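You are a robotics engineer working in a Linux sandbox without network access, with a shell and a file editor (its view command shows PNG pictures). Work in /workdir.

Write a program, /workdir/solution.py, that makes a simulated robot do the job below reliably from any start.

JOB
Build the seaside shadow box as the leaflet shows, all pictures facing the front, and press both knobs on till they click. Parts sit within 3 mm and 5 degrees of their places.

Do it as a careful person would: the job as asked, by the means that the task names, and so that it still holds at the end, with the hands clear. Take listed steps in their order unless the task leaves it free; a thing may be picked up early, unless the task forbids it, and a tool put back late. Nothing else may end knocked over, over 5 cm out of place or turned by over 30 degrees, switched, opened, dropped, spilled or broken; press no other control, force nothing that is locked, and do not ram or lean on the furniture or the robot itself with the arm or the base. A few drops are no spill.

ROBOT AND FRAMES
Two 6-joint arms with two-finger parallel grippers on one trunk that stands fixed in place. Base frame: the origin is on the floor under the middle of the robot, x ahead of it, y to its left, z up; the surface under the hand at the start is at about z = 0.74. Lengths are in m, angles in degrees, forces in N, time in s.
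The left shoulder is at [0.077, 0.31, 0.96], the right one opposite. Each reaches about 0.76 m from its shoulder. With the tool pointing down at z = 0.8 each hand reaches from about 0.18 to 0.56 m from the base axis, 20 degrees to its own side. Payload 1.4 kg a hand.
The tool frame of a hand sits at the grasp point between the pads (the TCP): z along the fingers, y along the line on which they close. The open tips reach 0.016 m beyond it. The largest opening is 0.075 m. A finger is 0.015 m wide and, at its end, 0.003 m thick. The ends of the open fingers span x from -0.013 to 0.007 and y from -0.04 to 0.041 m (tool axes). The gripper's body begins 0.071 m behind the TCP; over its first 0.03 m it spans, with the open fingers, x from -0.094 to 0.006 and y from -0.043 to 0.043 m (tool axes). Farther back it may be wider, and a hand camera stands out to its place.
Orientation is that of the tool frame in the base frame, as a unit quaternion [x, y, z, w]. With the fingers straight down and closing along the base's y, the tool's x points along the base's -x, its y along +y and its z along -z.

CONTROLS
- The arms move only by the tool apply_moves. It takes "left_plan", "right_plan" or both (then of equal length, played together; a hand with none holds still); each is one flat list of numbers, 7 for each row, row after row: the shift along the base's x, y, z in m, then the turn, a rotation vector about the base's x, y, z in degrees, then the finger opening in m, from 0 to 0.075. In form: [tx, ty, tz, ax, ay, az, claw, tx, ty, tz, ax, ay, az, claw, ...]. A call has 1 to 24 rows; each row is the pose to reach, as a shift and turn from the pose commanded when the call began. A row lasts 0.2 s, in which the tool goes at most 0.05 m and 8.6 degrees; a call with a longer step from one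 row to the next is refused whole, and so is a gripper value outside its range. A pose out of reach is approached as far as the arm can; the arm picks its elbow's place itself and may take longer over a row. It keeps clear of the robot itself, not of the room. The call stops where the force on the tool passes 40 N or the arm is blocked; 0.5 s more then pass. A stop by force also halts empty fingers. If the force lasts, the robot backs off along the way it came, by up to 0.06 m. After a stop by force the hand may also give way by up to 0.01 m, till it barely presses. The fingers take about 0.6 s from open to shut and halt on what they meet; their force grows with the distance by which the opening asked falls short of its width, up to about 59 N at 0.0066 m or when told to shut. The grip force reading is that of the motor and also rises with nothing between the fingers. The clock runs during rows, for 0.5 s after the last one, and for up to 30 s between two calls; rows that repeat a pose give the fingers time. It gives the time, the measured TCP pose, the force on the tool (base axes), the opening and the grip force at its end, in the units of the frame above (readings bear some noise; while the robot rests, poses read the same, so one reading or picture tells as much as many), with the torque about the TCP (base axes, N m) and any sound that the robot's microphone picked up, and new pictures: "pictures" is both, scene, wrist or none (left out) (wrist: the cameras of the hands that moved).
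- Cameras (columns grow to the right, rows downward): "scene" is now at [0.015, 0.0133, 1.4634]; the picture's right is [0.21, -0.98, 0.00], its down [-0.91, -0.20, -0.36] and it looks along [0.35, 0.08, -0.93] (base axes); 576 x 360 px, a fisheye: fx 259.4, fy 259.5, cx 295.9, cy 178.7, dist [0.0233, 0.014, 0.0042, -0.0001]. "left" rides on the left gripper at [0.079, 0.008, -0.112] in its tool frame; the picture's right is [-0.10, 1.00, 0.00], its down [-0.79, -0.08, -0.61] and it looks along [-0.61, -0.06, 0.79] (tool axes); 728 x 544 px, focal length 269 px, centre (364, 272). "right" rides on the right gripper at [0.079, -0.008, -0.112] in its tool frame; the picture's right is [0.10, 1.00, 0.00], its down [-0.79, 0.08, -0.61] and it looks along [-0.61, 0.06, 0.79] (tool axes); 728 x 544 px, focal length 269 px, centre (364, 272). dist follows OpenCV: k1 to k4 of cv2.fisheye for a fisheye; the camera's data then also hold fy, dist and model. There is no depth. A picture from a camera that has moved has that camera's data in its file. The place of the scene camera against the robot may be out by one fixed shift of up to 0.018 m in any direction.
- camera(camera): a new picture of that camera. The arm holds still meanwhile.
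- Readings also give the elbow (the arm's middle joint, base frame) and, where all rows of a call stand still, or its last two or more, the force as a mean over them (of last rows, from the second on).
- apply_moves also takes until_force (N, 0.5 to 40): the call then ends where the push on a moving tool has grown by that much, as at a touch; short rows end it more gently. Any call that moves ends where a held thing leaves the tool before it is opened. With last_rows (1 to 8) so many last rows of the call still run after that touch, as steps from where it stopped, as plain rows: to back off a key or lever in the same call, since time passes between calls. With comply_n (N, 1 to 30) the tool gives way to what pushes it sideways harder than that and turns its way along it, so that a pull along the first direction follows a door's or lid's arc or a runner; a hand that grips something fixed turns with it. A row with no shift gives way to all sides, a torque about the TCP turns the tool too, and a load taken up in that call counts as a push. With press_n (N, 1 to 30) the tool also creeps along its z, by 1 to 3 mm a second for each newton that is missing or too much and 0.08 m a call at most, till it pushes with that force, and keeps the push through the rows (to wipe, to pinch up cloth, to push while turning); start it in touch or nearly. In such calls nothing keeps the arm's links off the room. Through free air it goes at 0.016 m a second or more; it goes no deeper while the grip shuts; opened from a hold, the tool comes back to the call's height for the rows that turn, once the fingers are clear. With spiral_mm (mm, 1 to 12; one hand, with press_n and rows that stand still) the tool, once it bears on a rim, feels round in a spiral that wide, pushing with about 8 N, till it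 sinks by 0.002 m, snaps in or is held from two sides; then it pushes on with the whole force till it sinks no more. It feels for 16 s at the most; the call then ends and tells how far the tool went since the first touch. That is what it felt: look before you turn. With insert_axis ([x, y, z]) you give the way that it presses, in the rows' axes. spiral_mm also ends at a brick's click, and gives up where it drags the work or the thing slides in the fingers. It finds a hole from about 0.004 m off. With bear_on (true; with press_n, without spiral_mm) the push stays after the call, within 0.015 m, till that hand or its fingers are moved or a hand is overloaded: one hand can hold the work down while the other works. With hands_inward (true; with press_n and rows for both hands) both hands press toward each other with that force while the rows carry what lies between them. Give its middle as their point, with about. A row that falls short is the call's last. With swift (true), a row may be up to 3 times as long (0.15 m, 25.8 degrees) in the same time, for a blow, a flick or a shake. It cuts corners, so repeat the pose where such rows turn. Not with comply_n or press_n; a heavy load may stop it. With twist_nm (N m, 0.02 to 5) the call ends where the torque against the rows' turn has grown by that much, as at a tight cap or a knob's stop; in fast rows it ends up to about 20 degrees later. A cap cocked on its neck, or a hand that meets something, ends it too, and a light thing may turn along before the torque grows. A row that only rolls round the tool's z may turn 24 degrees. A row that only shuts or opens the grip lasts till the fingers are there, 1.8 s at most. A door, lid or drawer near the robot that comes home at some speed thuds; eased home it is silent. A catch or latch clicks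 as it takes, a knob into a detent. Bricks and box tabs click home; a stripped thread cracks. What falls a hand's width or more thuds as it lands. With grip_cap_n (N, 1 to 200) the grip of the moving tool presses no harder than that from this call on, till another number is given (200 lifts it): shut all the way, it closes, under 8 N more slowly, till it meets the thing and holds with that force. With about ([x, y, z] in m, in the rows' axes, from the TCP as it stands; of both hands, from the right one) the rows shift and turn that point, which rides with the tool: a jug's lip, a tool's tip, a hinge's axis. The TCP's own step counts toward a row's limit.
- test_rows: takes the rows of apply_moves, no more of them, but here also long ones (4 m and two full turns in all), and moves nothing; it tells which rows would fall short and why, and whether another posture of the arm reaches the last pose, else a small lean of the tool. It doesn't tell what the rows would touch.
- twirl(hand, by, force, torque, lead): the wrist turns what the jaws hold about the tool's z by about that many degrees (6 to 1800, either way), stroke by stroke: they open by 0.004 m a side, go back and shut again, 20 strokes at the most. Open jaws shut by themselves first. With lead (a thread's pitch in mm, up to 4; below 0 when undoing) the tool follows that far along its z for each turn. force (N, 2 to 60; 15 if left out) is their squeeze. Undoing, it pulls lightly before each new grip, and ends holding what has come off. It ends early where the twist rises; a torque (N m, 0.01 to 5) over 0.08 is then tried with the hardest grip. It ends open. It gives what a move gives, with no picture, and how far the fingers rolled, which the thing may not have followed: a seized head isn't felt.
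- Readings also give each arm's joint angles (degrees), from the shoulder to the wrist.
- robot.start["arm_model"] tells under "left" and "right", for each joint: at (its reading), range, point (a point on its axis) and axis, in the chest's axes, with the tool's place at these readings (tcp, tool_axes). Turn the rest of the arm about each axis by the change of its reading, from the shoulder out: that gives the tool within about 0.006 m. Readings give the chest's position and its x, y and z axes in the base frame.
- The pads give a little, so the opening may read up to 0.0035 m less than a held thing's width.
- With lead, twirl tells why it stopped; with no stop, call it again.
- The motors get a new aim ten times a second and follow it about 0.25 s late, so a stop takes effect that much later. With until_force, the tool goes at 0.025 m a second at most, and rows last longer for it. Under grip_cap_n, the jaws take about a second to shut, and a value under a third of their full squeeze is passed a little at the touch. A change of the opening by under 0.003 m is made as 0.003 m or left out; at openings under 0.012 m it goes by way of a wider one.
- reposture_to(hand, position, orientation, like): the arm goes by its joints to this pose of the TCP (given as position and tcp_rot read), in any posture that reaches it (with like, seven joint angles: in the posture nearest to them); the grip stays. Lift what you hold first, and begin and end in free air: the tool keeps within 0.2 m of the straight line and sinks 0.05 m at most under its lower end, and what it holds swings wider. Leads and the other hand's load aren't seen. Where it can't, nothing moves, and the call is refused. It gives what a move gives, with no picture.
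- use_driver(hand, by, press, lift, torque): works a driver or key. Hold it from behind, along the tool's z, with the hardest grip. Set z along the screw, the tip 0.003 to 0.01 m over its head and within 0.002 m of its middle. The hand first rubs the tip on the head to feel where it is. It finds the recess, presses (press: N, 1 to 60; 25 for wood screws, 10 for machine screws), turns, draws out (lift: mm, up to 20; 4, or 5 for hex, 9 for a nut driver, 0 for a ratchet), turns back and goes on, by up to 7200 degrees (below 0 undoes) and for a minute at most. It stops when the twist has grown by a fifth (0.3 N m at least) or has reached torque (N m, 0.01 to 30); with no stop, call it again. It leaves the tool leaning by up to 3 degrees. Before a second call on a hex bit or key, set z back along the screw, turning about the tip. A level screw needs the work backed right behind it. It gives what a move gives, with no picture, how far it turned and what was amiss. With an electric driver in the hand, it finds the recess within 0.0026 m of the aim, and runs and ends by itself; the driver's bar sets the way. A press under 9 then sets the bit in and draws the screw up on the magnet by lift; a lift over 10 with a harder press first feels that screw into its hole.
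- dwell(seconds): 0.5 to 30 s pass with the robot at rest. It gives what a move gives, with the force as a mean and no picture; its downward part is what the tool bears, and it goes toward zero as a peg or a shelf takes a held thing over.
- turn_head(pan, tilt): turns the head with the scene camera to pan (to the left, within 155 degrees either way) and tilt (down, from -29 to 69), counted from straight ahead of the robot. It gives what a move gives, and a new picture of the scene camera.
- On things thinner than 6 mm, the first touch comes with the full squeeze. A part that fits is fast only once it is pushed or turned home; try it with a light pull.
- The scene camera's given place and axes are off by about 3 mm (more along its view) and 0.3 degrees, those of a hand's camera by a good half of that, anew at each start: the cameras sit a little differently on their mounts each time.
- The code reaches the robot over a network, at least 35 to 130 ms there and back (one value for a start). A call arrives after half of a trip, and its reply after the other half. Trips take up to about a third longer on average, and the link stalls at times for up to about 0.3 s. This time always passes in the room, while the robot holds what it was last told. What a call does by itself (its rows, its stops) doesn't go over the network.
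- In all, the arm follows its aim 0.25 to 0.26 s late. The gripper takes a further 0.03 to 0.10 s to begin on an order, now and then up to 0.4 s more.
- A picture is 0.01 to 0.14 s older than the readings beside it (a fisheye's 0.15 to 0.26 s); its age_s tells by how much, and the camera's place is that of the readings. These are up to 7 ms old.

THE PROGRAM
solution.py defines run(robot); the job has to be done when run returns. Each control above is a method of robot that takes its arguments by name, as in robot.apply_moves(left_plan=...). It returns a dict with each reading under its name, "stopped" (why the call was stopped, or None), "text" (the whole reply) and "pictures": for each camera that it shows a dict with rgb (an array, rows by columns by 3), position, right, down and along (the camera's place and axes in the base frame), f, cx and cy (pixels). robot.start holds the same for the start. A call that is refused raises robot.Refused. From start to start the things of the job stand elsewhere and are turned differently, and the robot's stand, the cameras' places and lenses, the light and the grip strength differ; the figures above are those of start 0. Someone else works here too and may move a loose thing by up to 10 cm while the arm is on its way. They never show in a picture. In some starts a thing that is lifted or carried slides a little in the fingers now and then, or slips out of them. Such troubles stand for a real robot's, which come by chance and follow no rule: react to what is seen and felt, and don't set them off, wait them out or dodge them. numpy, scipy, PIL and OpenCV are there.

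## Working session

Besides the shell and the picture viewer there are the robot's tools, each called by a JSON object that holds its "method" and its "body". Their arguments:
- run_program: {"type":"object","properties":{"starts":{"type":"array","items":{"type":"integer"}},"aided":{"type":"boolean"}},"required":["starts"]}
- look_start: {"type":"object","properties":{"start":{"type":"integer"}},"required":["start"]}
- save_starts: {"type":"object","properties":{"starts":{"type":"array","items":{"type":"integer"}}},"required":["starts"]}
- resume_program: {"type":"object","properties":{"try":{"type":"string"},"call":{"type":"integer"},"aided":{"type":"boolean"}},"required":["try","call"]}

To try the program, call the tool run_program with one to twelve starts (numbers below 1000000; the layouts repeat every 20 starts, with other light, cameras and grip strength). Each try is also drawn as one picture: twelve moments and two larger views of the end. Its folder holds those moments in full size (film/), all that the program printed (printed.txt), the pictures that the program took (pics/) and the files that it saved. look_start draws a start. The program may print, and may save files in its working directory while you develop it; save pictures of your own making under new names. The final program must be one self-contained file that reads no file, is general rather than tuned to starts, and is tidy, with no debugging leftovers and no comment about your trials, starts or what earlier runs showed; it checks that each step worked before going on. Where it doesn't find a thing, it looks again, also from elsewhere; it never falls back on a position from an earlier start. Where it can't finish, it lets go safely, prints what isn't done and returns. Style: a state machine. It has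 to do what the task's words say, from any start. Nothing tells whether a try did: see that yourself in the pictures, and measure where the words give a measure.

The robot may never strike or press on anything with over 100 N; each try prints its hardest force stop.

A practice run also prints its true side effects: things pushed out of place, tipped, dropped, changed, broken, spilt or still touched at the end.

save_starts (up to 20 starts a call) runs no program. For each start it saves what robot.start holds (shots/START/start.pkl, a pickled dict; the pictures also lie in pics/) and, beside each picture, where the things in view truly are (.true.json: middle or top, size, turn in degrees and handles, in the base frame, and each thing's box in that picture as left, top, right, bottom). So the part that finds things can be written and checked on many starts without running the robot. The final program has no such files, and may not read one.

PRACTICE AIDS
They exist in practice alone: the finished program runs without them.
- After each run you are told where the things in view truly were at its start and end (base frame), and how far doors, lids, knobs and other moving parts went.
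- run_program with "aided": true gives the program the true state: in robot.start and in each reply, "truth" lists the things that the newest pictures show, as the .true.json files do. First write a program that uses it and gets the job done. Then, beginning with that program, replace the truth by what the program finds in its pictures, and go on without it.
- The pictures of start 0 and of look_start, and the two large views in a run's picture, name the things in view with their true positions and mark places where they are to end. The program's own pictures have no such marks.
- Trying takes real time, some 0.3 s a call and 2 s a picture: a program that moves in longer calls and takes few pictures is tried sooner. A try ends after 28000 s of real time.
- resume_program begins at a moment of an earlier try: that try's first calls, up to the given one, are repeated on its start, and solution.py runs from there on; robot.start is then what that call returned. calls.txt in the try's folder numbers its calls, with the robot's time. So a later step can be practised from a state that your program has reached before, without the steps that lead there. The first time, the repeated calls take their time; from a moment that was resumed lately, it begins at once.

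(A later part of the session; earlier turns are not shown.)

View /workdir/runs/042_start206/film.png

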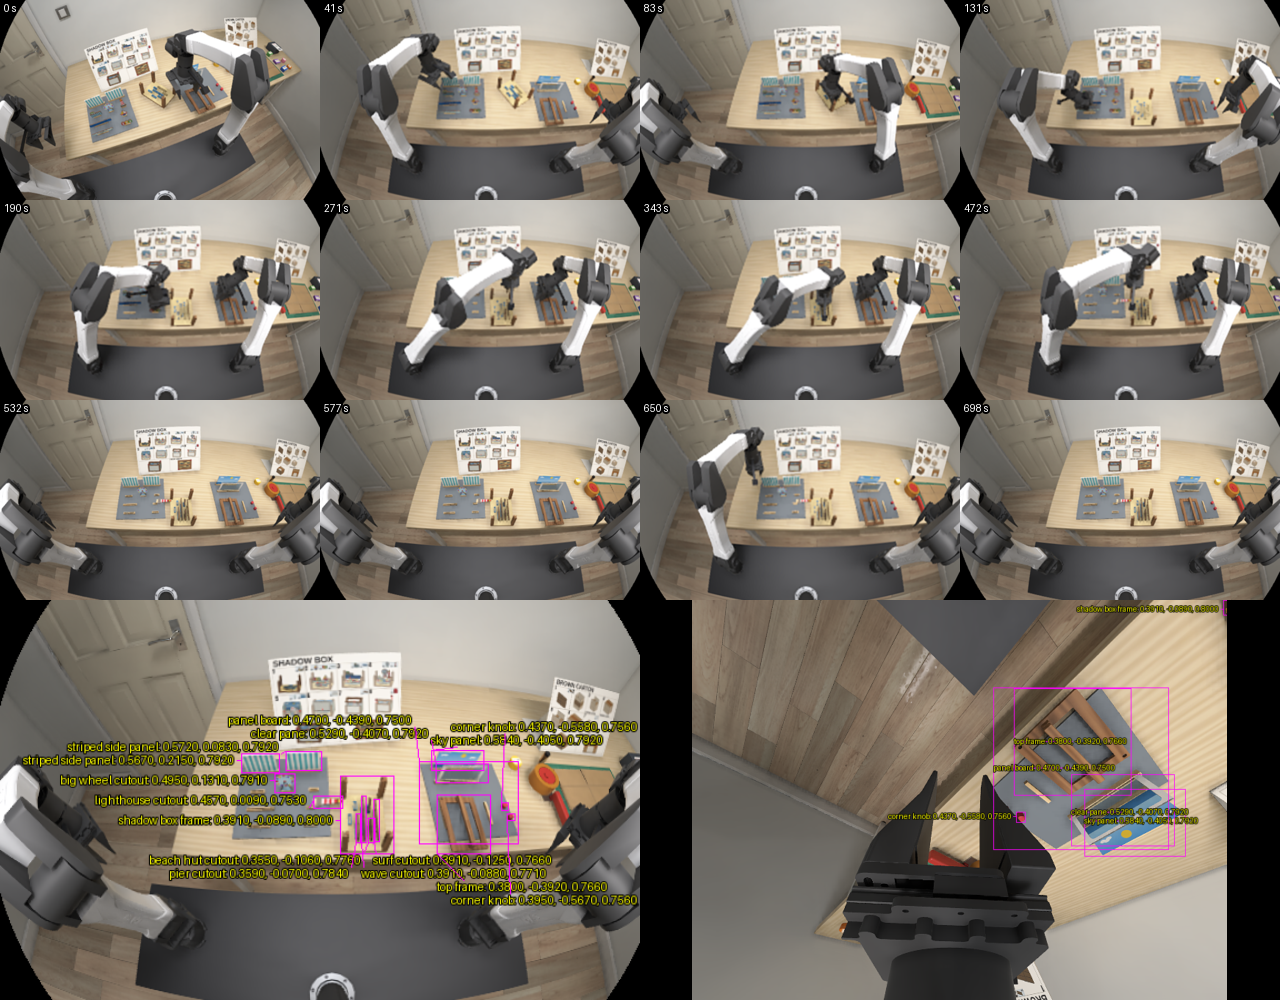

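View /workdir/runs/042_start211/film.png

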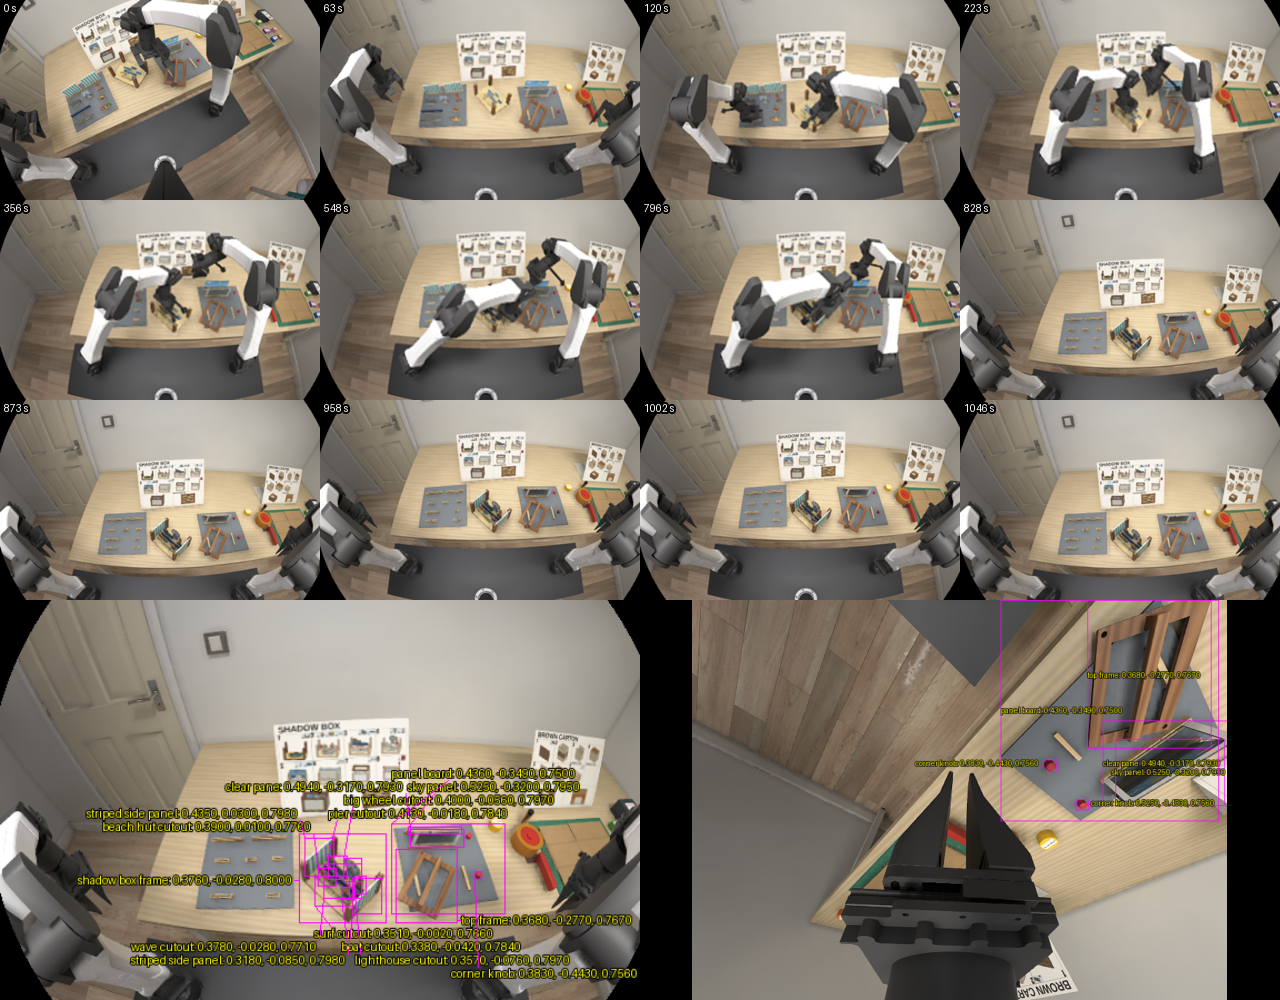

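```bash
cd /workdir && ls runs | wc -l; for d in runs/*; do if grep -qs "held thing left" $d/printed.txt $d/log.txt; then echo "$d: $(grep -hs -B3 'held thing left' $d/log.txt | grep -E 'STATE|TEXT' | head -3 | cut -c1-150 | tr '\n' '|') END: $(tail -1 $d/log.txt 2>/dev/null | cut -c1-100)"; fi; done; ls runs | sed 's/_start.*//' | uniq -c | tr '\n' ' '
```

```text
157
runs/012_start3:   28   76 STATE insert surf |  30   83    TEXT ['stopped in row 13 (left hand): the held thing left the tool; the commanded pose is now the measured one']| END:   30   83 END todo ['surf', 'beach huts', 'boat', 'wave', 'pier', 'lighthouse', 'big wheel', 'left s
runs/026_start36:  449 1359 STATE carry top frame | 450 1363    TEXT ['stopped in row 4 (right hand): the held thing left the tool; the commanded pose is now the measured one']| END:  544 1669 END todo []
runs/027_start42:  519 1409 STATE carry back knob | 520 1412    TEXT ['stopped in row 6 (right hand): the held thing left the tool; the commanded pose is now the measured one']| END:  559 1536 END todo []
runs/027_start45:  471 1432 STATE carry top frame | 472 1437    TEXT ['heard: thud', 'stopped in row 10 (right hand): the held thing left the tool; the commanded pose is now the measured one']| END:  591 1834 END todo []
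runs/035_start74:  522 1564 STATE carry back knob | 523 1568    TEXT ['stopped in row 8 (right hand): the held thing left the tool; the commanded pose is now the measured one']| END:  565 1692 END todo []
runs/035_start75:  534 1604 STATE carry back knob | 535 1609    TEXT ['heard: thud', 'stopped in row 16 (right hand): the held thing left the tool; the commanded pose is now the measured one']| END:  596 1769 END todo []
runs/039_start99:  511 1476 STATE carry top frame | 512 1481    TEXT ['stopped in row 8 (right hand): the held thing left the tool; the commanded pose is now the measured one']| END:  639 1822 END todo []
runs/042_start204:  459  952    TEXT ['stopped in row 7 (right hand): the held thing left the tool; the commanded pose is now the measured one']| END:  568 1123 END todo []
runs/042_start206:  219  504 STATE carry lighthouse | 221  513    TEXT ['heard: thud', 'stopped in row 4 (left hand): the held thing left the tool; the commanded pose is now the measured one']| END:  324  658 END todo ['lighthouse', 'big wheel', 'left side panel', 'right side panel', 'sky', 'pane',
runs/042_start211:  392  816 STATE carry sky | 395  824    TEXT ['stopped in row 6 (right hand): the held thing left the tool; the commanded pose is now the measured one']| END:  491  974 END todo ['sky', 'pane', 'top frame', 'front knob', 'back knob']
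      1 002       1 003       1 004       1 005       1 006       1 007      10 008       4 009       2 010       2 011       4 012       8 013       1 014       1 015       2 016       1 017       4 018       1 019       1 020       4 021       4 022       1 023       8 024       1 025       8 026      12 027       1 028       1 029       1 030       1 031       1 032      12 033       1 034      12 035       1 036       1 037       1 038      12 039      12 040       3 041      12 042 
```

```bash
cd /workdir && cat src/60_arm.py
```

```text
# ---------------------------------------------------------------------------
# Moving an arm
# ---------------------------------------------------------------------------
class Trouble(Exception):
    """A step did not work out."""


class Obstacles:
    """The bounding boxes of some (mesh, pose) items."""
    FAR = 0.04

    def __init__(self, items):
        solids = [(inverse(T @ middle), half) for mesh, T in items for middle, half in mesh.solids]
        self.frames = np.array([frame for frame, _ in solids]).reshape(-1, 4, 4)
        self.halves = np.array([half for _, half in solids]).reshape(-1, 3)

    def distances(self, points, chosen=slice(None)):
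        frames = self.frames[chosen]
        local = points @ frames[:, :3, :3].transpose(0, 2, 1) + frames[:, None, :3, 3]
        beyond = np.abs(local) - self.halves[chosen, None]
        return np.linalg.norm(np.maximum(beyond, 0), axis=2) + np.minimum(beyond.max(2), 0)

    def clearance(self, T, probes):
        """The least gap, up to FAR, between the boxes and balls (x, y, z, radius) given in the frame T."""
        points = apply(T, probes[:, :3])
        low, high = points.min(0), points.max(0)
        frames = self.frames
        middles = -(frames[:, None, :3, 3] @ frames[:, :3, :3])[:, 0]
        extents = (self.halves[:, None] @ np.abs(frames[:, :3, :3]))[:, 0] + self.FAR + probes[:, 3].max()
        near = ((middles + extents > low) & (middles - extents < high)).all(1)
        return min((self.distances(points, near) - probes[:, 3]).min(initial=self.FAR), self.FAR)


class Arm:
    """One arm. All poses that it is given are true ones, as the belief has them."""
    OFFSETS = np.radians([0.5, 0.6, 0.6, 3, 2.5, 3.5])
    SLACK = sigmas(1.2, 0.35)
    FRICTION = np.array([0.13, 0.5, 0.2, 0.15, 0.24, 0.18])
    SCATTER, LEAST_STEP = np.radians([0.1, 0.14, 0.18, 0.16, 0.12, 0.13]), 0.06
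    STIFFNESS, WIDEST = np.radians([80, 80, 80, 11, 10, 10]), 0.075

    def __init__(self, robot, belief, side):
        self.robot, self.belief, self.side, self.chain = robot, belief, side, Chain(robot.start, side)
        self.outward = 1 if side == "left" else -1
        self.berth = shift(0.186, 0.48 * self.outward, 0.99) @ turn("z", 55 * self.outward) @ DOWN
        self.shoulder = belief.add(Thing("shoulder", None, None, np.eye(4)), sigmas(25, 0.05))
        self.joints = belief.add(Joints(self.chain, self.shoulder), self.OFFSETS)
        self.tool = belief.add(Thing("hand", None, self.joints, np.eye(4)), self.SLACK)
        # Whatever the joints' offsets, the position reads about right on the table ahead of the shoulder.
        self.joints.read(shift(0.38, 0.31 * self.outward, 0.8) @ DOWN)
        belief.tell(belief.slopes(self.joints)[:3], np.zeros(3), np.full(3, 2.5 * MM))
        self.clicks = 0
        self.note(robot.start)
        shot = robot.start["pictures"][side]
        self.lens, mount = hand_picture(shot).lens, inverse(self.joints.reading) @ camera_pose(shot)
        self.camera = belief.add(Thing("camera", None, self.tool, mount), sigmas(1.5, 0.2))
        self.command, self.opening = self.joints.reading, self.width
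        self.friction, self.sag = self.FRICTION, np.zeros(6)

    def pose(self):
        return self.tool.pose()

    def items(self):
        return hand_items(self.pose(), self.width)

    def fingers(self):
        return Mesh().add(FINGER, shift(y=self.width / 2)).add(FINGER, MIRROR @ shift(y=self.width / 2))

    def links(self):
        """The forearm and the wrist, as rough bars."""
        bars, places = [], apply(self.shoulder.local, self.joints.places)
        for a, b in zip(places[1:5], places[2:6]):
            length = np.linalg.norm(b - a)
            axis = np.cross((0, 0, 1), b - a)
            lean = rotation(axis / (np.linalg.norm(axis) + 1e-9) * np.arccos((b - a)[2] / length))
            bars.append((Mesh().block((-42, 42), (-42, 42), (-30, length / MM + 30), CHARCOAL), pose(a, lean)))
        return bars

    def balls(self, angles):
        """Balls (x, y, z, radius) that outline the arm from the elbow on, at these joint readings."""
        places = apply(self.shoulder.local, self.chain.forward(angles + self.joints.offsets)[1])
        spine, hand = np.vstack([np.linspace(places[2], places[3], 7), places[4:]]), hand_probes(self.opening)
        hand = np.vstack([hand[hand[:, 3] == 0][::5], hand[hand[:, 3] > 0]])
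        return np.vstack([np.c_[spine, np.full(len(spine), 0.05)],
                          np.c_[apply(self.place(angles), hand[:, :3]), hand[:, 3]]])

    def holds(self, thickness):
        return self.opening == 0 and thickness - 3.6 * MM < self.width < thickness + 1.5 * MM

    def note(self, reply):
        """Takes in the readings of a reply. What was known of the arm's give fades as it moves."""
        side = self.side
        reading = pose(reply[side + "_position"], Rotation.from_quat(reply[side + "_tcp_rot"]).as_matrix())
        distance, angle = gap(reading, self.joints.reading)
        travel = distance / 0.25 + angle / 60
        share = np.exp(-travel)
        self.tool.local = nudge(share * step_of(self.tool.local))
        self.belief.fade(self.tool, share, self.SLACK)
        self.belief.loosen(self.joints, self.OFFSETS * 0.03 * np.sqrt(travel))
        self.joints.read(reading)
        self.width = reply[side + "_width"]
        self.clicks += any(sound in reply["text"] for sound in ("snap", "click"))

    def solve(self, poses):
        """Joint readings at which the tool truly has these poses, and the degrees to spare."""
        return self.chain.solve(inverse(self.shoulder.local) @ poses @ inverse(self.tool.local), self.joints.offsets)

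    def place(self, angles):
        """The tool's true pose at these joint readings."""
        return self.shoulder.local @ self.chain.forward(angles + self.joints.offsets)[0] @ self.tool.local

    def send(self, commands, opening=None, rest=1, pace=0.03, **options):
        """Plays commanded poses, with rows put between them as needed, and holds the last one. Gives the reply."""
        self.opening = min(self.opening if opening is None else opening, self.WIDEST)
        rows = []
        for a, b in zip([self.command, *commands], commands):
            count = max(1, int(np.ceil(max(np.divide(gap(a, b), (pace, 6))))))
            rows += [blend(a, b, (k + 1) / count) for k in range(count)]
        rows += [rows[-1] if rows else self.command] * rest
        for first in range(0, len(rows), 22):
            chunk, origin = rows[first:first + 22], self.command
            plan = [[*(T[:3, 3] - origin[:3, 3]), *np.degrees(arc_between(origin, T)), self.opening] for T in chunk]
            reply = self.robot.apply_moves(**{self.side + "_plan": np.ravel(plan).tolist()}, **options)
            self.note(reply)
            self.command = chunk[-1]
            if reply["stopped"] or "out of reach" in reply["text"]:
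                self.note(self.robot.dwell(seconds=1.0))
                self.command = self.aim(self.joints.angles)
                raise Trouble(f"the {self.side} arm was stopped: {reply['stopped'] or 'out of reach'}")
        return reply

    def eased(self, path):
        """A path of joint readings with more put between them where the elbow, nearly straight, has to go slowly."""
        rows = []
        for a, b in zip([self.joints.angles, *path], path):
            rate = np.interp(min(a[2], b[2]), (30, 55), (2, 6))
            rows += list(np.linspace(a, b, 2 + int(abs(b[2] - a[2]) / rate))[1:])
        return rows

    def drive(self, path, free=True, lead=0.0, **options):
        """Goes through joint readings, commanding each joint ahead by a lead and by what its friction holds back.

        A joint that is to stay is commanded to the middle of its friction band. In free air, the
        error that remains tells how wide the bands are and where they lie.
        """
        reached, ways, commands = self.joints.angles, np.zeros(6), []
        for angles in self.eased(path):
            moving = np.abs(angles - reached) > self.LEAST_STEP
            ways = np.where(moving, np.sign(angles - reached), ways)
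            reached = np.where(moving, angles, reached)
            commands.append(self.aim(reached + lead + ways * self.friction))
        self.send(commands, **options)
        if free:
            short = np.clip(reached - self.joints.angles, -1, 1)
            self.sag = np.clip(self.sag + 0.3 * short * ((ways != 0) | (np.abs(short) > 0.3)), -2.5, 2.5)
            self.friction = np.clip(self.friction + 0.1 * np.clip(short, -0.4, 0.4) * ways,
                                    0.5 * self.FRICTION, 2 * self.FRICTION)

    def aim(self, angles):
        """The pose to command for these joint angles, given how the joints sag."""
        return self.chain.forward(np.clip(angles + self.sag, *(self.chain.limits + (0.5, -0.5)).T))[0]

    def lead(self, points, forces):
        """The degrees by which the soft joints are deflected when the hand exerts forces at points (base frame)."""
        here = self.pose()
        force, torque = np.sum(forces, 0), np.cross(np.subtract(points, here[:3, 3]), forces).sum(0)
        return self.joints.slopes.T @ np.r_[force @ here[:3, :3], torque @ here[:3, :3]] / self.STIFFNESS

    def glide(self, poses, pace=0.01, **options):
        """Goes straight from pose to pose."""
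        path = []
        for a, b in zip([self.pose(), *poses], poses):
            count = max(1, int(np.ceil(max(np.divide(gap(a, b), (pace, 4))))))
            path += [blend(a, b, (k + 1) / count) for k in range(count)]
        self.drive(self.solve(path)[0], **options)

    def rise(self, height, **options):
        self.glide([shift(z=height) @ self.pose()], **options)

    def error(self, goal, point):
        """The step that would bring a point of the tool to the goal, and that point's step for a radian of each joint.

        Both are given in level axes: along the fingers' faces, across them, and up.
        """
        here, along = self.pose(), np.cross(goal[:3, 1], (0, 0, 1))
        along /= np.linalg.norm(along)
        axes = np.array([along, np.cross((0, 0, 1), along), (0, 0, 1)])
        step = np.r_[axes @ (apply(goal, point) - apply(here, point)), axes @ arc_between(here, goal)]
        return step, adjoint(inverse(pose(apply(here, point), axes.T)) @ self.joints.pose()) @ self.joints.slopes

    def step_to(self, goal, point, tolerance, **options):
        """One small move toward the goal. As each joint that moves adds some scatter, only the useful ones do."""
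        step, slopes = self.error(goal, point)
        step, slopes, best = step / tolerance, slopes / tolerance[:, None], (np.inf, None)
        for used in list(itertools.product((0, 1), repeat=6))[1:]:
            change = np.linalg.lstsq(slopes * used, step, rcond=None)[0]
            change *= np.degrees(np.abs(change)) > self.LEAST_STEP
            scatter = (slopes * self.SCATTER * (change != 0)) ** 2
            cost = ((step - slopes @ change) ** 2).sum() + 0.5 * scatter.sum() + 1e3 * (not change.any())
            best = min(best, (cost, np.degrees(change)), key=by_first)
        self.drive([self.joints.angles + best[1]], **options)

    def settle(self, goal, point, tolerance, tries=8, **options):
        """Corrects the arm until a point of the tool is within a tolerance of where it would be at the goal."""
        for _ in range(tries):
            if (np.abs(self.error(goal, point)[0]) < tolerance).all():
                return
            self.step_to(goal, point, tolerance, **options)

    def push(self, goal, point, newtons, sway=0.0):
        """Presses a point of the tool straight down, by deflecting the joints from where they would be at a goal.

        With sway, a level force meanwhile winds outward to that many newtons, which works a caught part loose.
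        """
        turns = np.linspace(0, 2, 15)[:15 * (sway > 0)]
        winding = sway * (0.4 + 0.3 * turns) * np.exp(2j * np.pi * turns)
        angles, commands = self.solve(goal)[0], []
        for level in (0, 0, *winding, 0):
            lead = self.lead([apply(self.pose(), point)], [(level.real, level.imag, -newtons)])
            commands.append(self.aim(angles + lead + np.clip(lead, -self.friction, self.friction)))
        self.send(commands, rest=2, pace=0.015 if sway else 0.008)

    def tow(self, track, held, sole):
        """Slides a gripped thing along a track. The joints lead by what the friction under its sole takes."""
        newtons = 3.5
        for first in range(0, len(track) - 1, 4):
            leg = track[first:first + 5]
            feet, ways = apply(leg[0], sole), apply(leg[-1], sole) - apply(leg[0], sole)
            unit = self.lead(feet, ways / (np.linalg.norm(ways, axis=1)[:, None] + 0.3 * MM) / len(sole))
            goals = [shift(z=-2 * MM) @ T @ held for T in leg[1:]]
            self.glide(goals, pace=0.004, free=False, lead=newtons * unit)
            short, torques = self.solve(goals[-1])[0] - self.joints.angles, unit * self.STIFFNESS
            newtons = np.clip(newtons + 0.6 * short @ torques / (unit @ torques + 0.05), 1, 8)
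        self.relax()

    def relax(self):
        """Stops pushing: the joints are commanded to where they are."""
        self.drive([self.joints.angles], free=False, pace=0.008)

    def jaws(self, opening):
        self.send([], opening, rest=4)

    def exits(self, end, obstacles, probes, room):
        """Clear ways up and in from a pose, each as its cost, its joint readings and the gap at its far end."""
        radius = self.chain.radius(end)
        inward = self.chain.to_wrist(end) * (-1, -1, 0) / radius
        needed, found = min(obstacles.clearance(end, probes) - 1.5 * MM, room), []
        for lift, pull, power in itertools.product((0, 0.03, 0.06, 0.1, 0.15), (0, 0.04, 0.09), (2, 0.7)):
            if (power < 1 and not (lift and pull)) or pull > max(radius - 0.14, 0):
                continue
            shares = np.linspace(0, 1, 2 + int((lift + pull) / 0.015))
            steps = np.outer(shares ** power, inward * pull) + np.outer(shares, (0, 0, lift))
            path, spare = self.solve([shift(*step) @ end for step in steps])
            path = np.clip(path, *(self.chain.limits + (1, -1)).T)
            gaps = [obstacles.clearance(self.place(angles), probes) for angles in path]
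            if min(gaps) >= needed:
                stretch = np.maximum(np.minimum(spare[0], (14, 3)) - spare.min(), 0) @ (0.012, 0.06)
                cost = lift + 1.3 * pull + 10 * max(room - gaps[-1], 0) + stretch
                found.append((cost, list(path), gaps[-1] - 1.5 * MM))
        return found

    def routes(self, goal, obstacles, probes, room=0.022):
        """Clear ways to the goal, as joint readings, the shortest first. A way may rise and draw in at either end."""
        def crossing(a, b, gaps):
            ends = self.place(a), self.place(b)
            distance, angle = gap(*ends)
            path = np.linspace(a, b, 2 + int(max(distance / 0.02, angle / 5, np.abs(b - a).max() / 5)))
            for T in map(self.place, path):
                needed = min(room, *(near + 0.1 * gap(T, end)[0] for near, end in zip(gaps, ends)))
                if obstacles.clearance(T, probes) < needed:
                    return None
            return list(path)

        pairs = itertools.product(*(self.exits(end, obstacles, probes, room) for end in (self.pose(), goal)))
        for (_, first, near), (_, last, far) in sorted(pairs, key=lambda pair: pair[0][0] + pair[1][0]):
            middle = crossing(first[-1], last[-1], (near, far))
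            if middle:
                yield first[1:] + middle + last[::-1]
```

```bash
cd /workdir && cat src/65_kit.py src/40_parts.py
```

```text
# ---------------------------------------------------------------------------
# The things of the job, and the ways to hold them
# ---------------------------------------------------------------------------
PINCH = np.array([1.4 * MM, 0, FINGER_TIP])


def at(x, y, z=0.0, yaw=0.0):
    """A level pose, given in mm and degrees."""
    return shift(x * MM, y * MM, z * MM) @ turn("z", yaw)


def grips_at(place, offsets=(0,), leans=(0,), yaws=(0, 180)):
    """Tool poses that pinch across a place's y, each with how awkward it is. The fingertips reach down to the place."""
    return [(place @ at(offset, 0, 5.2 * abs(np.sin(np.radians(lean))), yaw) @ turn("y", lean) @ DOWN @ shift(*-PINCH),
             0.09 * abs(lean) + 0.1 * abs(offset)) for offset in offsets for lean in leans for yaw in yaws]


class Part(Thing):
    """A thing to be built in.

    seat is its pose in the box, and turns are the yaws under which it looks the same. entry is how far
    above the seat it meets its socket, grooves or pins, depth how deep it stands in its holder, and short
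    how far above the seat it may seem to stop when it is down.
    crowns are the grips, right at its top, for setting it upright once it stands in the box.
    """

    def __init__(self, name, mesh, side, grips, thickness, seat, entry, depth=0.0, turns=(0,), short=2.0):
        super().__init__(name, mesh, None, np.eye(4))
        self.side, self.seat, self.turns = side, seat, [turn("z", yaw) for yaw in turns]
        self.thickness, self.entry, self.depth, self.short = np.multiply((thickness, entry, depth, short), MM)
        self.height, self.sole = mesh.packed().corners[:, 2].max(), mesh.corners[mesh.corners[:, 2] < 0.1 * MM]
        self.skin = np.pad(mesh.skin(), ((0, 0), (0, 1)))
        self.tolerance = sigmas((0.6, 0.5, 2.0), (1.0, 0.7, min(np.degrees(MM / np.ptp(self.skin[:, 0])), 2)))
        body, own = hand_probes(0), Obstacles([(mesh, np.eye(4))])
        self.grips = [(grip, cost) for grip, cost in grips if own.clearance(grip, body[body[:, 3] > 0]) > 0.012]
        self.upright, self.board, self.holder, self.crowns = depth > 0, None, None, []

    def sway(self):
        """How far its top is off because it leans on what it stands in."""
        return self.height * np.radians(tilt(self.local))


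IN_SLOT = sigmas((0.25, 0.2, 0.15), (1.0, 0.15, 0.3))
LOOSE = sigmas((10, 10, 6), (5, 5, 8))


class Kit:
    """Everything on the table. The parts are listed in the leaflet's order."""

    def __init__(self, belief):
        self.belief, self.parts = belief, []
        self.box, self.leaflet = self.add("box", box_mesh()), self.add("leaflet", leaflet_mesh())
        leans = (0, 15, -15, 30, -30, 45, -45)
        slots = [(holder, length, 9.5) for _, length, holder, _, _, _ in CUTOUTS.values()]
        slots += [(holder, 100, HOLDER_DEPTH) for holder in SIDE_HOLDERS]
        long_slots = [(holder, 152, HOLDER_DEPTH) for holder in (SKY_HOLDER, PANE_HOLDER)]
        self.boards = {"left": self.add("cutout board", board_mesh(slots)),
                       "right": self.add("panel board", board_mesh(long_slots, RAILS))}

        for name, (mesh, _, holder, socket, height, offsets) in CUTOUTS.items():
            grips = grips_at(at(0, 0, height), offsets, leans[:5])
            cutout = Part(name, mesh, "left", grips, 4, at(*socket, FLOOR_TOP), SOCKET_DEPTH, 9.5)
            cutout.crowns = grips_at(at(0, 0, max(height, cutout.height / MM - 14)), offsets, leans[:5])
            self.stand(cutout, holder)
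        self.cutouts = list(self.parts)
        grooves, grips = POST_TOP - FLOOR_TOP, grips_at(at(0, 0, 66), (0, 15, -15), leans, (0,))
        for name, x, holder in zip(("left side panel", "right side panel"), (-82.4, 82.4), SIDE_HOLDERS):
            seat = at(x, 0, FLOOR_TOP, 90)
            self.stand(Part(name, side_mesh(), "left", grips, 4, seat, grooves, HOLDER_DEPTH, (0, 180), 5), holder)
        self.striped = self.parts[-2:]
        grips = grips_at(at(0, 0, 67), (0, 15, -15, 35, -35), leans)
        for name, mesh, y, holder in (("sky", sky_mesh(), 56.4, SKY_HOLDER), ("pane", pane_mesh(), -56.4, PANE_HOLDER)):
            self.stand(Part(name, mesh, "right", grips, 4, at(0, y, FLOOR_TOP), grooves, HOLDER_DEPTH, short=5), holder)
        self.pane = self.parts[-1]
        self.lid = Part("top frame", lid_mesh(), "right", grips_at(at(0, 0, 11), (0, 12, -12), leans[:5], (0,)), 14,
                        at(0, 0, POST_TOP), PIN_TOP - POST_TOP, turns=(0, 180))
        lid_top = POST_TOP + LID_THICKNESS
        grips = [(grip, awkward + height / 2) for height in (4, 8)
                 for grip, awkward in grips_at(at(0, 0, height), (0,), leans[:5], (0, 15))]
        self.knobs = [Part(name, knob_mesh(), "right", grips, 18, at(*pin, lid_top), PIN_TOP - lid_top,
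                           turns=range(0, 360, 30), short=5.5) for name, pin in zip(("front knob", "back knob"), PINS)]
        self.parts += [belief.add(part, LOOSE) for part in (self.lid, *self.knobs)]
        for part in (self.lid, *self.knobs):
            part.board = self.boards["right"]
        self.unknown = [*self.boards.values(), self.box, self.leaflet, self.lid, *self.knobs]

        posts = [at(80 * x, 54 * y, POST_TOP - 16, yaw) for x, y in rectangle(-1, 1, -1, 1) for yaw in (0, 90)]
        rails = [at(x, y, BOARD_TOP + 3, 90) for x in RAILS for y in (-35, -85)]
        self.handles = {self.box: [(post, 16 * MM) for post in posts],
                        self.boards["left"]: [(at(*holder, BOARD_TOP + 3), 10.7 * MM) for holder, _, _ in slots],
                        self.boards["right"]: [(rail, 8 * MM) for rail in rails]}

    def add(self, name, mesh):
        return self.belief.add(Thing(name, mesh, None, np.eye(4)), LOOSE)

    def stand(self, part, holder):
        part.board, part.holder = self.boards[part.side], at(*holder, BOARD_TOP)
        part.parent, part.local = part.board, part.holder
        self.parts.append(self.belief.add(part, IN_SLOT))

    def with_riders(self, thing):
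        return [thing] + [part for part in self.parts if part is not thing and part.rides_on(thing)]

    def things(self):
        """The things whose places are known."""
        return [thing for thing in (self.box, *self.boards.values(), self.leaflet, *self.parts)
                if not any(thing.rides_on(other) for other in self.unknown)]

    def level(self, place):
        """The height of the surface, board or table, at a place."""
        for board in self.boards.values():
            if self.lies_on(board, place):
                return TABLE_Z + BOARD_TOP * MM
        return TABLE_Z

    def lies_on(self, board, place):
        known = board in self.boards.values() and board not in self.unknown
        return known and np.abs(apply(inverse(board.pose()), place)[:2]).max() < 0.14

    def nearest(self, place):
        """The box or board that is nearest to a place."""
        return min((self.box, *self.boards.values()),
                   key=lambda thing: (not self.lies_on(thing, place), np.linalg.norm(thing.pose()[:3, 3] - place)))

    def loose(self):
        """The parts that lie about by themselves."""
        return [part for part in self.parts if part.parent is None and part not in self.unknown]

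    def seek(self, view, thing, middle, distance):
        """Searches a picture for a thing within a distance of a place. Tells whether it was found."""
        things, upright = self.with_riders(thing), turn("z", -90)
        others = [other for other in self.things() if other not in things]
        if thing in self.knobs:
            spots = [spot for spot in view.red_spots(TABLE_Z + 0.018, 0.018)
                     if np.hypot(*(spot - middle)[:2]) < distance and not self.crowded(spot, others)]
            guesses, reach, sigma = [shift(*spot[:2], self.level(spot)) for spot in spots], 0.005, flat(4, 0.1)
        else:
            if thing is self.lid:
                yaws, z, sigma = range(0, 180, 12), TABLE_Z + 0.012, LOOSE
            else:
                yaws, z, sigma = range(0, 360, 12) if thing is self.box else range(-15, 16, 5), TABLE_Z, flat(10, 8)
                if thing is self.box and thing not in self.unknown:
                    yaws = heading(thing.pose()) + 90 + np.arange(-48, 49, 8)
            spots = np.arange(-int(distance / 0.18), int(distance / 0.18) + 1) * 0.2
            guesses = [shift(middle[0], middle[1] + y, z) @ turn("z", yaw) @ upright for yaw in yaws for y in spots]
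            reach = min(distance, 0.17)
        found = view.search(things, guesses, reach, sigma, others).seen
        if found and thing in self.unknown:
            self.unknown.remove(thing)
        return found

    def seek_unknown(self, view):
        """Searches a picture for the things whose places are unknown: first the boards, then the rest near them."""
        left, right = self.boards.values()
        for board, y in ((left, 0.25), (right, -0.33)):
            if board in self.unknown:
                self.seek(view, board, np.array([0.41, y, TABLE_Z]), 0.2)
        if left not in self.unknown and right not in self.unknown:
            middle, tray = (left.pose()[:3, 3] + right.pose()[:3, 3]) / 2, right.pose()[:3, 3]
            places = {self.box: (middle, 0.2), self.leaflet: (middle + (0.2, 0, 0), 0.17), self.lid: (tray, 0.2)}
            for thing, (place, distance) in {**places, **dict.fromkeys(self.knobs, (tray, 0.3))}.items():
                if thing in self.unknown:
                    self.seek(view, thing, place, distance)
        for part in self.parts:
            if part.upright and part in self.unknown and self.box not in self.unknown:
                self.seek_plate(view, part)

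    def seek_plate(self, view, part):
        """Checks whether a lost plate has stayed in its holder or has sunk into its seat."""
        before, others = self.belief.state(), self.things()
        for base, local in ((part.board, part.holder), (self.box, part.seat)):
            self.belief.put(part, base, local, IN_SLOT)
            if view.study([part], others)[part].clear:
                self.unknown.remove(part)
                return
            self.belief.restore(before)

    def crowded(self, spot, others):
        """Whether a red patch there belongs to another knob or to a cutout."""
        return any(np.hypot(*(spot - thing.pose()[:3, 3])[:2]) < (0.012 if thing in self.knobs else 0.05)
                   for thing in others if thing in self.knobs + self.cutouts)


# ---------------------------------------------------------------------------
# The kit. Every part has x to the right, y to the back and z up from its foot (mm).
# ---------------------------------------------------------------------------
TABLE_Z = 0.74
BOARD_TOP, FLOOR_TOP, POST_TOP, PIN_TOP, LID_THICKNESS, SOCKET_DEPTH = 7.0, 12.0, 103.0, 118.5, 5.8, 8.6
PINS = (np.array([-80.5, -54.5]), np.array([80.5, 54.5]))

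TABLE_COLOUR, SAND, SEA, BEECH = (200, 172, 130), (200, 182, 124), (72, 142, 190), (205, 172, 122)
WALNUT, WALNUT_TOP, PLYWOOD, SLATE = (128, 82, 54), (158, 110, 80), (165, 118, 88), (104, 108, 112)
WHITE, RED, YELLOW, GREEN = (235, 230, 222), (180, 42, 44), (220, 175, 45), (80, 150, 70)
PALE_BLUE, TEAL, NAVY, CHARCOAL = (170, 205, 225), (85, 165, 165), (35, 85, 150), (62, 62, 64)


def rectangle(x0, x1, z0, z1):
    return [(x0, z0), (x1, z0), (x1, z1), (x0, z1)]


def stroke(a, b, width):
    a, b = np.array(a, float), np.array(b, float)
    side = np.array([b[1] - a[1], a[0] - b[0]]) * width / 2 / np.linalg.norm(b - a)
    return [a - side, b - side, b + side, a + side]


def plate(pieces, paint=(), edge=PLYWOOD, back=BEECH):
    """A 4 mm plate from convex (outline, colour) pieces, with painted shapes on its front."""
    mesh = Mesh()
    for outline, colour in pieces:
        mesh.loft([(x, -2, z) for x, z in outline], [(x, 2, z) for x, z in outline], edge, (colour, back or colour))
    for layer, (outline, colour) in enumerate(paint):
        for side in (-1, 1)[:1 if back else 2]:
            mesh.face([(x, side * (2.02 + 0.002 * layer), z) for x, z in outline], colour, (0, side, 0))
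    return mesh


def tab(length, colour=PLYWOOD, height=9.5):
    return rectangle(-length / 2, length / 2, 0, height), colour


def breakers(length, count, top, drop, colour, foam, tab_length):
    width = length / count
    arc = [(width / 2 * s, top - drop * s * s) for s in np.linspace(1, -1, 7)]
    pieces, paint = [tab(tab_length)], []
    for middle in (np.arange(count) - (count - 1) / 2) * width:
        foot = [(middle - width / 2, 9.5), (middle + width / 2, 9.5)]
        pieces.append((foot + [(middle + x, z) for x, z in arc], foam))
        paint.append((foot + [(middle + x, z - 2.6) for x, z in arc], colour))
    return plate(pieces, paint)


def huts_mesh():
    pieces, paint = [tab(30)], []
    for x, colour in ((-20, RED), (0, YELLOW), (20, GREEN)):
        foot = [(x - 10, 9.5), (x + 10, 9.5)]
        pieces.append((foot + [(x + 10, 35.7), (x, 45), (x - 10, 35.7)], WHITE))
        paint += [(foot + [(x + 10, 33.2), (x, 42.3), (x - 10, 33.2)], colour),
                  (rectangle(x - 4.2, x + 4.2, 13.2, 32), WHITE), (disc(x, 37.8, 2.1, 8), WHITE)]
    return plate(pieces, paint)


def boat_mesh():
    return plate([tab(18, (45, 110, 160), 21.5), ([(-15, 21.5), (15, 21.5), (22, 31.5), (-22, 31.5)], RED),
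                  ([(-20.5, 31.5), (21, 31.5), (11, 47), (-10.6, 47)], WHITE),
                  ([(-10.6, 47), (11, 47), (1, 62), (-1, 62)], WHITE)],
                 [([(-17, 33.5), (-2, 33.5), (-2, 58)], YELLOW), (rectangle(-1, 1, 31.5, 62), WALNUT),
                  ([(-18.5, 27.2), (18.5, 27.2), (19.5, 29), (-19.5, 29)], WHITE)])


def pier_mesh():
    return plate([tab(38), (rectangle(-34, 34, 9.5, 44), (105, 165, 195)), (rectangle(-28, -2, 44, 54), WHITE),
                  ([(-30, 54), (0, 54), (-9, 61), (-21, 61)], GREEN)],
                 [(rectangle(-34, 34, 40, 44), WALNUT)]
                 + [(rectangle(x - 1.2, x + 1.2, 9.5, 40), WALNUT) for x in range(-30, 31, 10)]
                 + [(rectangle(x - 1.5, x + 1.5, 46, 52), (35, 55, 90)) for x in (-24, -18, -12, -6)])


def lighthouse_mesh():
    def band(z0, z1):
        a, b = (10.3 - (z - 25) * 4 / 45 for z in (z0, z1))
        return [(-a, z0), (a, z0), (b, z1), (-b, z1)]

    return plate([tab(22), ([(-18, 9.5), (18, 9.5), (16, 20), (11, 25), (-12, 25), (-17, 21)], (105, 95, 88)),
                  (band(25, 70), RED), (rectangle(-8.3, 8.3, 70, 73), (35, 32, 30)),
                  (rectangle(-5, 5, 73, 79.7), YELLOW), ([(-6.8, 79.7), (6.8, 79.7), (0, 87)], RED)],
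                 [(band(z0, z1), WHITE) for z0, z1 in ((25, 31.7), (39.5, 46.7), (54.5, 61.7))])


def wheel_mesh():
    cabins = disc(0, 58, 23.5, 12)
    return plate([tab(26), (disc(0, 58, 29, 24), PALE_BLUE),
                  ([(-19.7, 9.5), (19.7, 9.5), (10.5, 31.5), (-10.5, 31.5)], PALE_BLUE)],
                 [(stroke((0, 58), (x, 9.5), 2.5), (70, 82, 92)) for x in (-16, 16)]
                 + [(disc(x, z, 3.7, 10), (RED, YELLOW, (125, 75, 165))[k % 3]) for k, (x, z) in enumerate(cabins)]
                 + [(disc(0, 58, 3, 10), RED)])


def side_mesh():
    return plate([(rectangle(-50, 50, 0, 90), WHITE)],
                 [(rectangle(x, x + 8, 0, 90), TEAL) for x in range(-44, 44, 16)], WHITE, None)


def sky_mesh():
    return plate([(rectangle(-76, 76, 0, 90), (125, 180, 230))],
                 [(rectangle(-76, 76, 0, 30.5), (50, 115, 170)), (disc(15, 73, 9), (245, 210, 70))], BEECH, BEECH)


def pane_mesh():
    """Only the border that is printed on both faces is drawn; through the glass it looks dark."""
    border = [rectangle(-76, -66, 0, 90), rectangle(66, 76, 0, 90), rectangle(-66, 66, 83.2, 90),
              rectangle(-66, 66, 0, 4.6)]
    border += [[(66 * s, z), (62.8 * s, z), (66 * s, z + rise)]
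               for s in (-1, 1) for z, rise in ((4.6, 3.2), (83.2, -3.2))]
    mesh = Mesh().fill([(-76, -2, 0), (76, 2, 90)])
    for outline, side in itertools.product(border, (-1, 1)):
        corners = [(x, 2 * side, z) for x, z in outline]
        mesh.face(corners, (215, 210, 208), (0, side, 0)).face(corners, (105, 110, 110), (0, -side, 0))
    return mesh


def add_socket(mesh, x, y, z, length, height, colour, floor, slot=4.7, wall=3.0, lead=1.0):
    def ring(grow, level):
        a, b = (length + slot - 4) / 2 + grow, slot / 2 + grow
        return np.array([(u, v, level) for u, v in rectangle(x - a, x + a, y - b, y + b)])

    rings = [ring(wall, z), ring(wall, z + height), ring(lead, z + height), ring(0, z + height - 1.5 * lead),
             ring(0, z + 0.05)]
    up = np.array([0, 0, 1])
    for k, outward in enumerate(np.array([(-1, 0, 0), (0, -1, 0), (1, 0, 0), (0, 1, 0)])):
        for a, b, facing, shade in zip(rings, rings[1:], (outward, up, up, -outward), (0.6, 1, 0.92, 0.42)):
            mesh.face([a[k - 1], a[k], b[k], b[k - 1]], colour, facing, shade)
    mesh.face(rings[-1], floor, up, 0.7).fill(np.vstack(rings))


def post_mesh():
    """A corner post with its two grooves; its outer corner is at the origin."""
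    mesh, neck = Mesh(), POST_TOP - 1.5
    pillars = ((-11.6, 0, -11.6, 0, (1, 0, 1, 0)), (-16, -7.9, -16, -7.9, (0, 1, 0, 1)),
               (-16, -11.6, -3.3, 0, (0, 0, 1, 0)), (-3.3, 0, -16, -11.6, (1, 0, 0, 0)))
    for x0, x1, y0, y1, grooved in pillars:
        low = rectangle(x0, x1, y0, y1)
        high = rectangle(*(np.array([x0, x1, y0, y1]) + 1.2 * np.array(grooved) * (1, -1, 1, -1)))
        for k, (outward, side) in enumerate((((-1, 0, 0), 0), ((0, -1, 0), 2), ((1, 0, 0), 1), ((0, 1, 0), 3))):
            a, b = low[k - 1], low[k]
            mesh.face([(*a, FLOOR_TOP), (*b, FLOOR_TOP), (*b, neck), (*a, neck)], WALNUT, outward,
                      0.25 if grooved[side] else None)
            mesh.face([(*a, neck), (*b, neck), (*high[k], POST_TOP), (*high[k - 1], POST_TOP)], WALNUT, outward)
        mesh.face([(*corner, POST_TOP) for corner in high], WALNUT_TOP, (0, 0, 1))
    return mesh.fill([(-16, -16, FLOOR_TOP), (0, 0, POST_TOP)])


# For each cutout: its mesh, the length of its tab, its holder on the board, its socket in the box,
# the height to which the fingertips reach down, and where along it they may pinch.
CUTOUTS = {
    "surf": (breakers(128, 7, 25, 4.5, (165, 205, 200), WHITE, 60), 60, (-62, -105), (0, -36), 12.5, (-18, 0, 18)),
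    "beach huts": (huts_mesh(), 30, (85, -105), (-36, -17), 27, (0,)),
    "boat": (boat_mesh(), 18, (85, -50), (38, -17), 32, (0,)),
    "wave": (breakers(132, 6, 36, 4.5, NAVY, (130, 170, 215), 76), 76, (-62, -50), (0, 1), 19, (-11, 0, 5, 11)),
    "pier": (pier_mesh(), 38, (-75, 10), (-32, 19), 37, (-12,)),
    "lighthouse": (lighthouse_mesh(), 22, (95, 10), (48, 21), 54, (0,)),
    "big wheel": (wheel_mesh(), 26, (15, 10), (4, 37), 60, (0,)),
}
SIDE_HOLDERS, SKY_HOLDER, PANE_HOLDER, RAILS = ((66, 85), (-66, 85)), (-30, 115), (-30, 60), (-108, 48)
HOLDER_DEPTH = 12.0


def box_mesh():
    mesh, post = Mesh().block((-88, 88), (-62, 62), (0, FLOOR_TOP), WALNUT, SAND), post_mesh()
    mesh.face([(x, -62.1, z) for x, z in rectangle(-28, 28, 1, 11)], (190, 145, 50), (0, -1, 0))
    for x, y in rectangle(-1, 1, -1, 1):
        mesh.add(post, pose((88 * x * MM, 62 * y * MM, 0), np.diag([x, y, 1.0])))
    for x, y in PINS:
        mesh.drum(x, y, (POST_TOP, PIN_TOP - 2), (3, 3), BEECH, False)
        mesh.drum(x, y, (PIN_TOP - 2, PIN_TOP), (3, 1.8), BEECH)
    for name, (_, length, _, (x, y), _, _) in CUTOUTS.items():
        add_socket(mesh, x, y, FLOOR_TOP, length, SOCKET_DEPTH,
                   (205, 185, 130) if name in ("surf", "beach huts") else SEA, (120, 105, 80))
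    return mesh


def board_mesh(holders, rails=()):
    mesh = Mesh().block((-140, 140), (-140, 140), (0, BOARD_TOP), CHARCOAL, SLATE)
    for (x, y), length, depth in holders:
        add_socket(mesh, x, y, BOARD_TOP, length, depth, BEECH, CHARCOAL)
    for x in rails:
        mesh.block((x - 4, x + 4), (-100, -20), (BOARD_TOP, 15.5), BEECH)
    return mesh


def lid_mesh():
    mesh, top = Mesh(), LID_THICKNESS
    for s in (-1, 1):
        mesh.block((-88, 88), (44 * s, 62 * s), (0, top), WALNUT, WALNUT_TOP)
        mesh.block((68 * s, 88 * s), (-44, 44), (0, top), WALNUT, WALNUT_TOP)
        mesh.block((70 * s, 83.3 * s), (-7, 7), (top, 17), WALNUT)
    for x, y in PINS:
        mesh.face([(*corner, top + 0.05) for corner in disc(x, y, 3.5)], (50, 34, 24), (0, 0, 1))
    return mesh.block((-83, 83), (-7, 7), (17, 27.3), WALNUT, WALNUT_TOP)


def knob_mesh():
    return Mesh().drum(0, 0, (0, 14.3), (9, 9), RED, False).drum(0, 0, (14.3, 17), (9, 6.6), (195, 52, 54))


def leaflet_mesh():
    """The leaflet on its easel, with its title and pictures as plain patches."""
    patches = [(rectangle(-182, -20, 272, 284), (130, 128, 126)), (rectangle(-143, -58, 18, 80), (140, 112, 95)),
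               (rectangle(52, 148, 14, 80), (155, 118, 70))]
    patches += [(rectangle(x - 29, x + 29, z, z + 46), (178, 170, 160))
                for x in (-150, -50, 50, 150) for z in (102, 186)]
    sheet = plate([(rectangle(-210, 210, 0, 297), WHITE)], patches, WHITE, WHITE)
    return Mesh().add(sheet, turn("x", -30) @ shift(y=2 * MM)).block((-210, 210), (6, 185), (0, 4), WHITE)


# ---------------------------------------------------------------------------
# The hand, in the tool frame (mm)
# ---------------------------------------------------------------------------
FINGER_TIP = 16 * MM
# Up the finger: height, far edge, thickness.
FINGER_PROFILE = np.array([(15.7, -3.8, 2.8), (9.2, -12, 3.9), (-0.8, -21.6, 5.5), (-12.8, -31.5, 7.9),
                           (-25.8, -44.5, 13.3), (-34, -55, 16.6), (-41, -67, 19.5), (-46.5, -80, 21.7),
                           (-50.5, -94, 23.4), (-61, -94, 26)])
MIRROR = pose(matrix=np.diag([1.0, -1.0, 1.0]))
DOWN = pose(matrix=np.diag([-1.0, 1.0, -1.0]))


def finger_rings(heights):
    rings = []
    for z in heights:
        far, thick = (np.interp(-z, -FINGER_PROFILE[:, 0], FINGER_PROFILE[:, k]) for k in (1, 2))
        inner = (15.7 - z) * 0.038
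        rings.append([(far, inner, z), (6.6, inner, z), (6.6, thick, z), (far, 0.2 * inner + 0.8 * thick, z)])
    return np.array(rings)


def finger_mesh():
    mesh, rings = Mesh(), finger_rings(FINGER_PROFILE[:, 0])
    for lower, upper in zip(rings, rings[1:]):
        mesh.loft(lower, upper, (50, 50, 52))
    mesh.shades = [1.0] * len(mesh.shades)
    return mesh


FINGER = finger_mesh()
CARRIAGE = Mesh().block((-94, 8), (-28, 29), (-72, -53), CHARCOAL)
PALM = (Mesh().block((-94, 7), (-50, 50), (-100, -62), CHARCOAL).drum(-44, 0, (-200, -100), (34, 34), CHARCOAL)
        .block((69, 89), (-16, 16), (-140, -124), CHARCOAL))


def hand_items(T, width):
    jaws = T @ shift(y=width / 2), T @ MIRROR @ shift(y=width / 2)
    return [(mesh, jaw) for mesh in (FINGER, CARRIAGE) for jaw in jaws] + [(PALM, T)]


def finger_probes():
    """Points on a finger's outer face, and closely along its far edge, which overhangs what is pinched."""
    rings = finger_rings(np.arange(15.7, -62, -7.0))
    edge = finger_rings(np.interp(np.linspace(0, 8, 21), range(10), FINGER_PROFILE[:, 0]))
    return np.vstack([rings[:, 2] + share * (rings[:, 3] - rings[:, 2]) for share in (0, 0.33, 0.67)]
                     + [edge[:, 0], edge[:, 3], (edge[:, 0] + edge[:, 3])[10:] / 2])


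FINGER_PROBES = finger_probes()


def hand_probes(width):
    """Balls (x, y, z, radius in m) that outline the hand with its camera."""
    outer = FINGER_PROBES + (0, width / 2 / MM, 0)
    fingers = np.c_[np.vstack([outer, outer * (1, -1, 1)]), np.zeros(2 * len(outer))]
    body = [(x, y, -74, 12) for x in np.linspace(-82, -5, 6) for y in np.linspace(-36, 36, 5)]
    wrist = [(-44, 0, -115, 40), (-44, 0, -165, 45), (20, 0, -122, 8), (45, 0, -120, 8), (82, 0, -117, 22)]
    return np.vstack([fingers, body, wrist]) * MM
```

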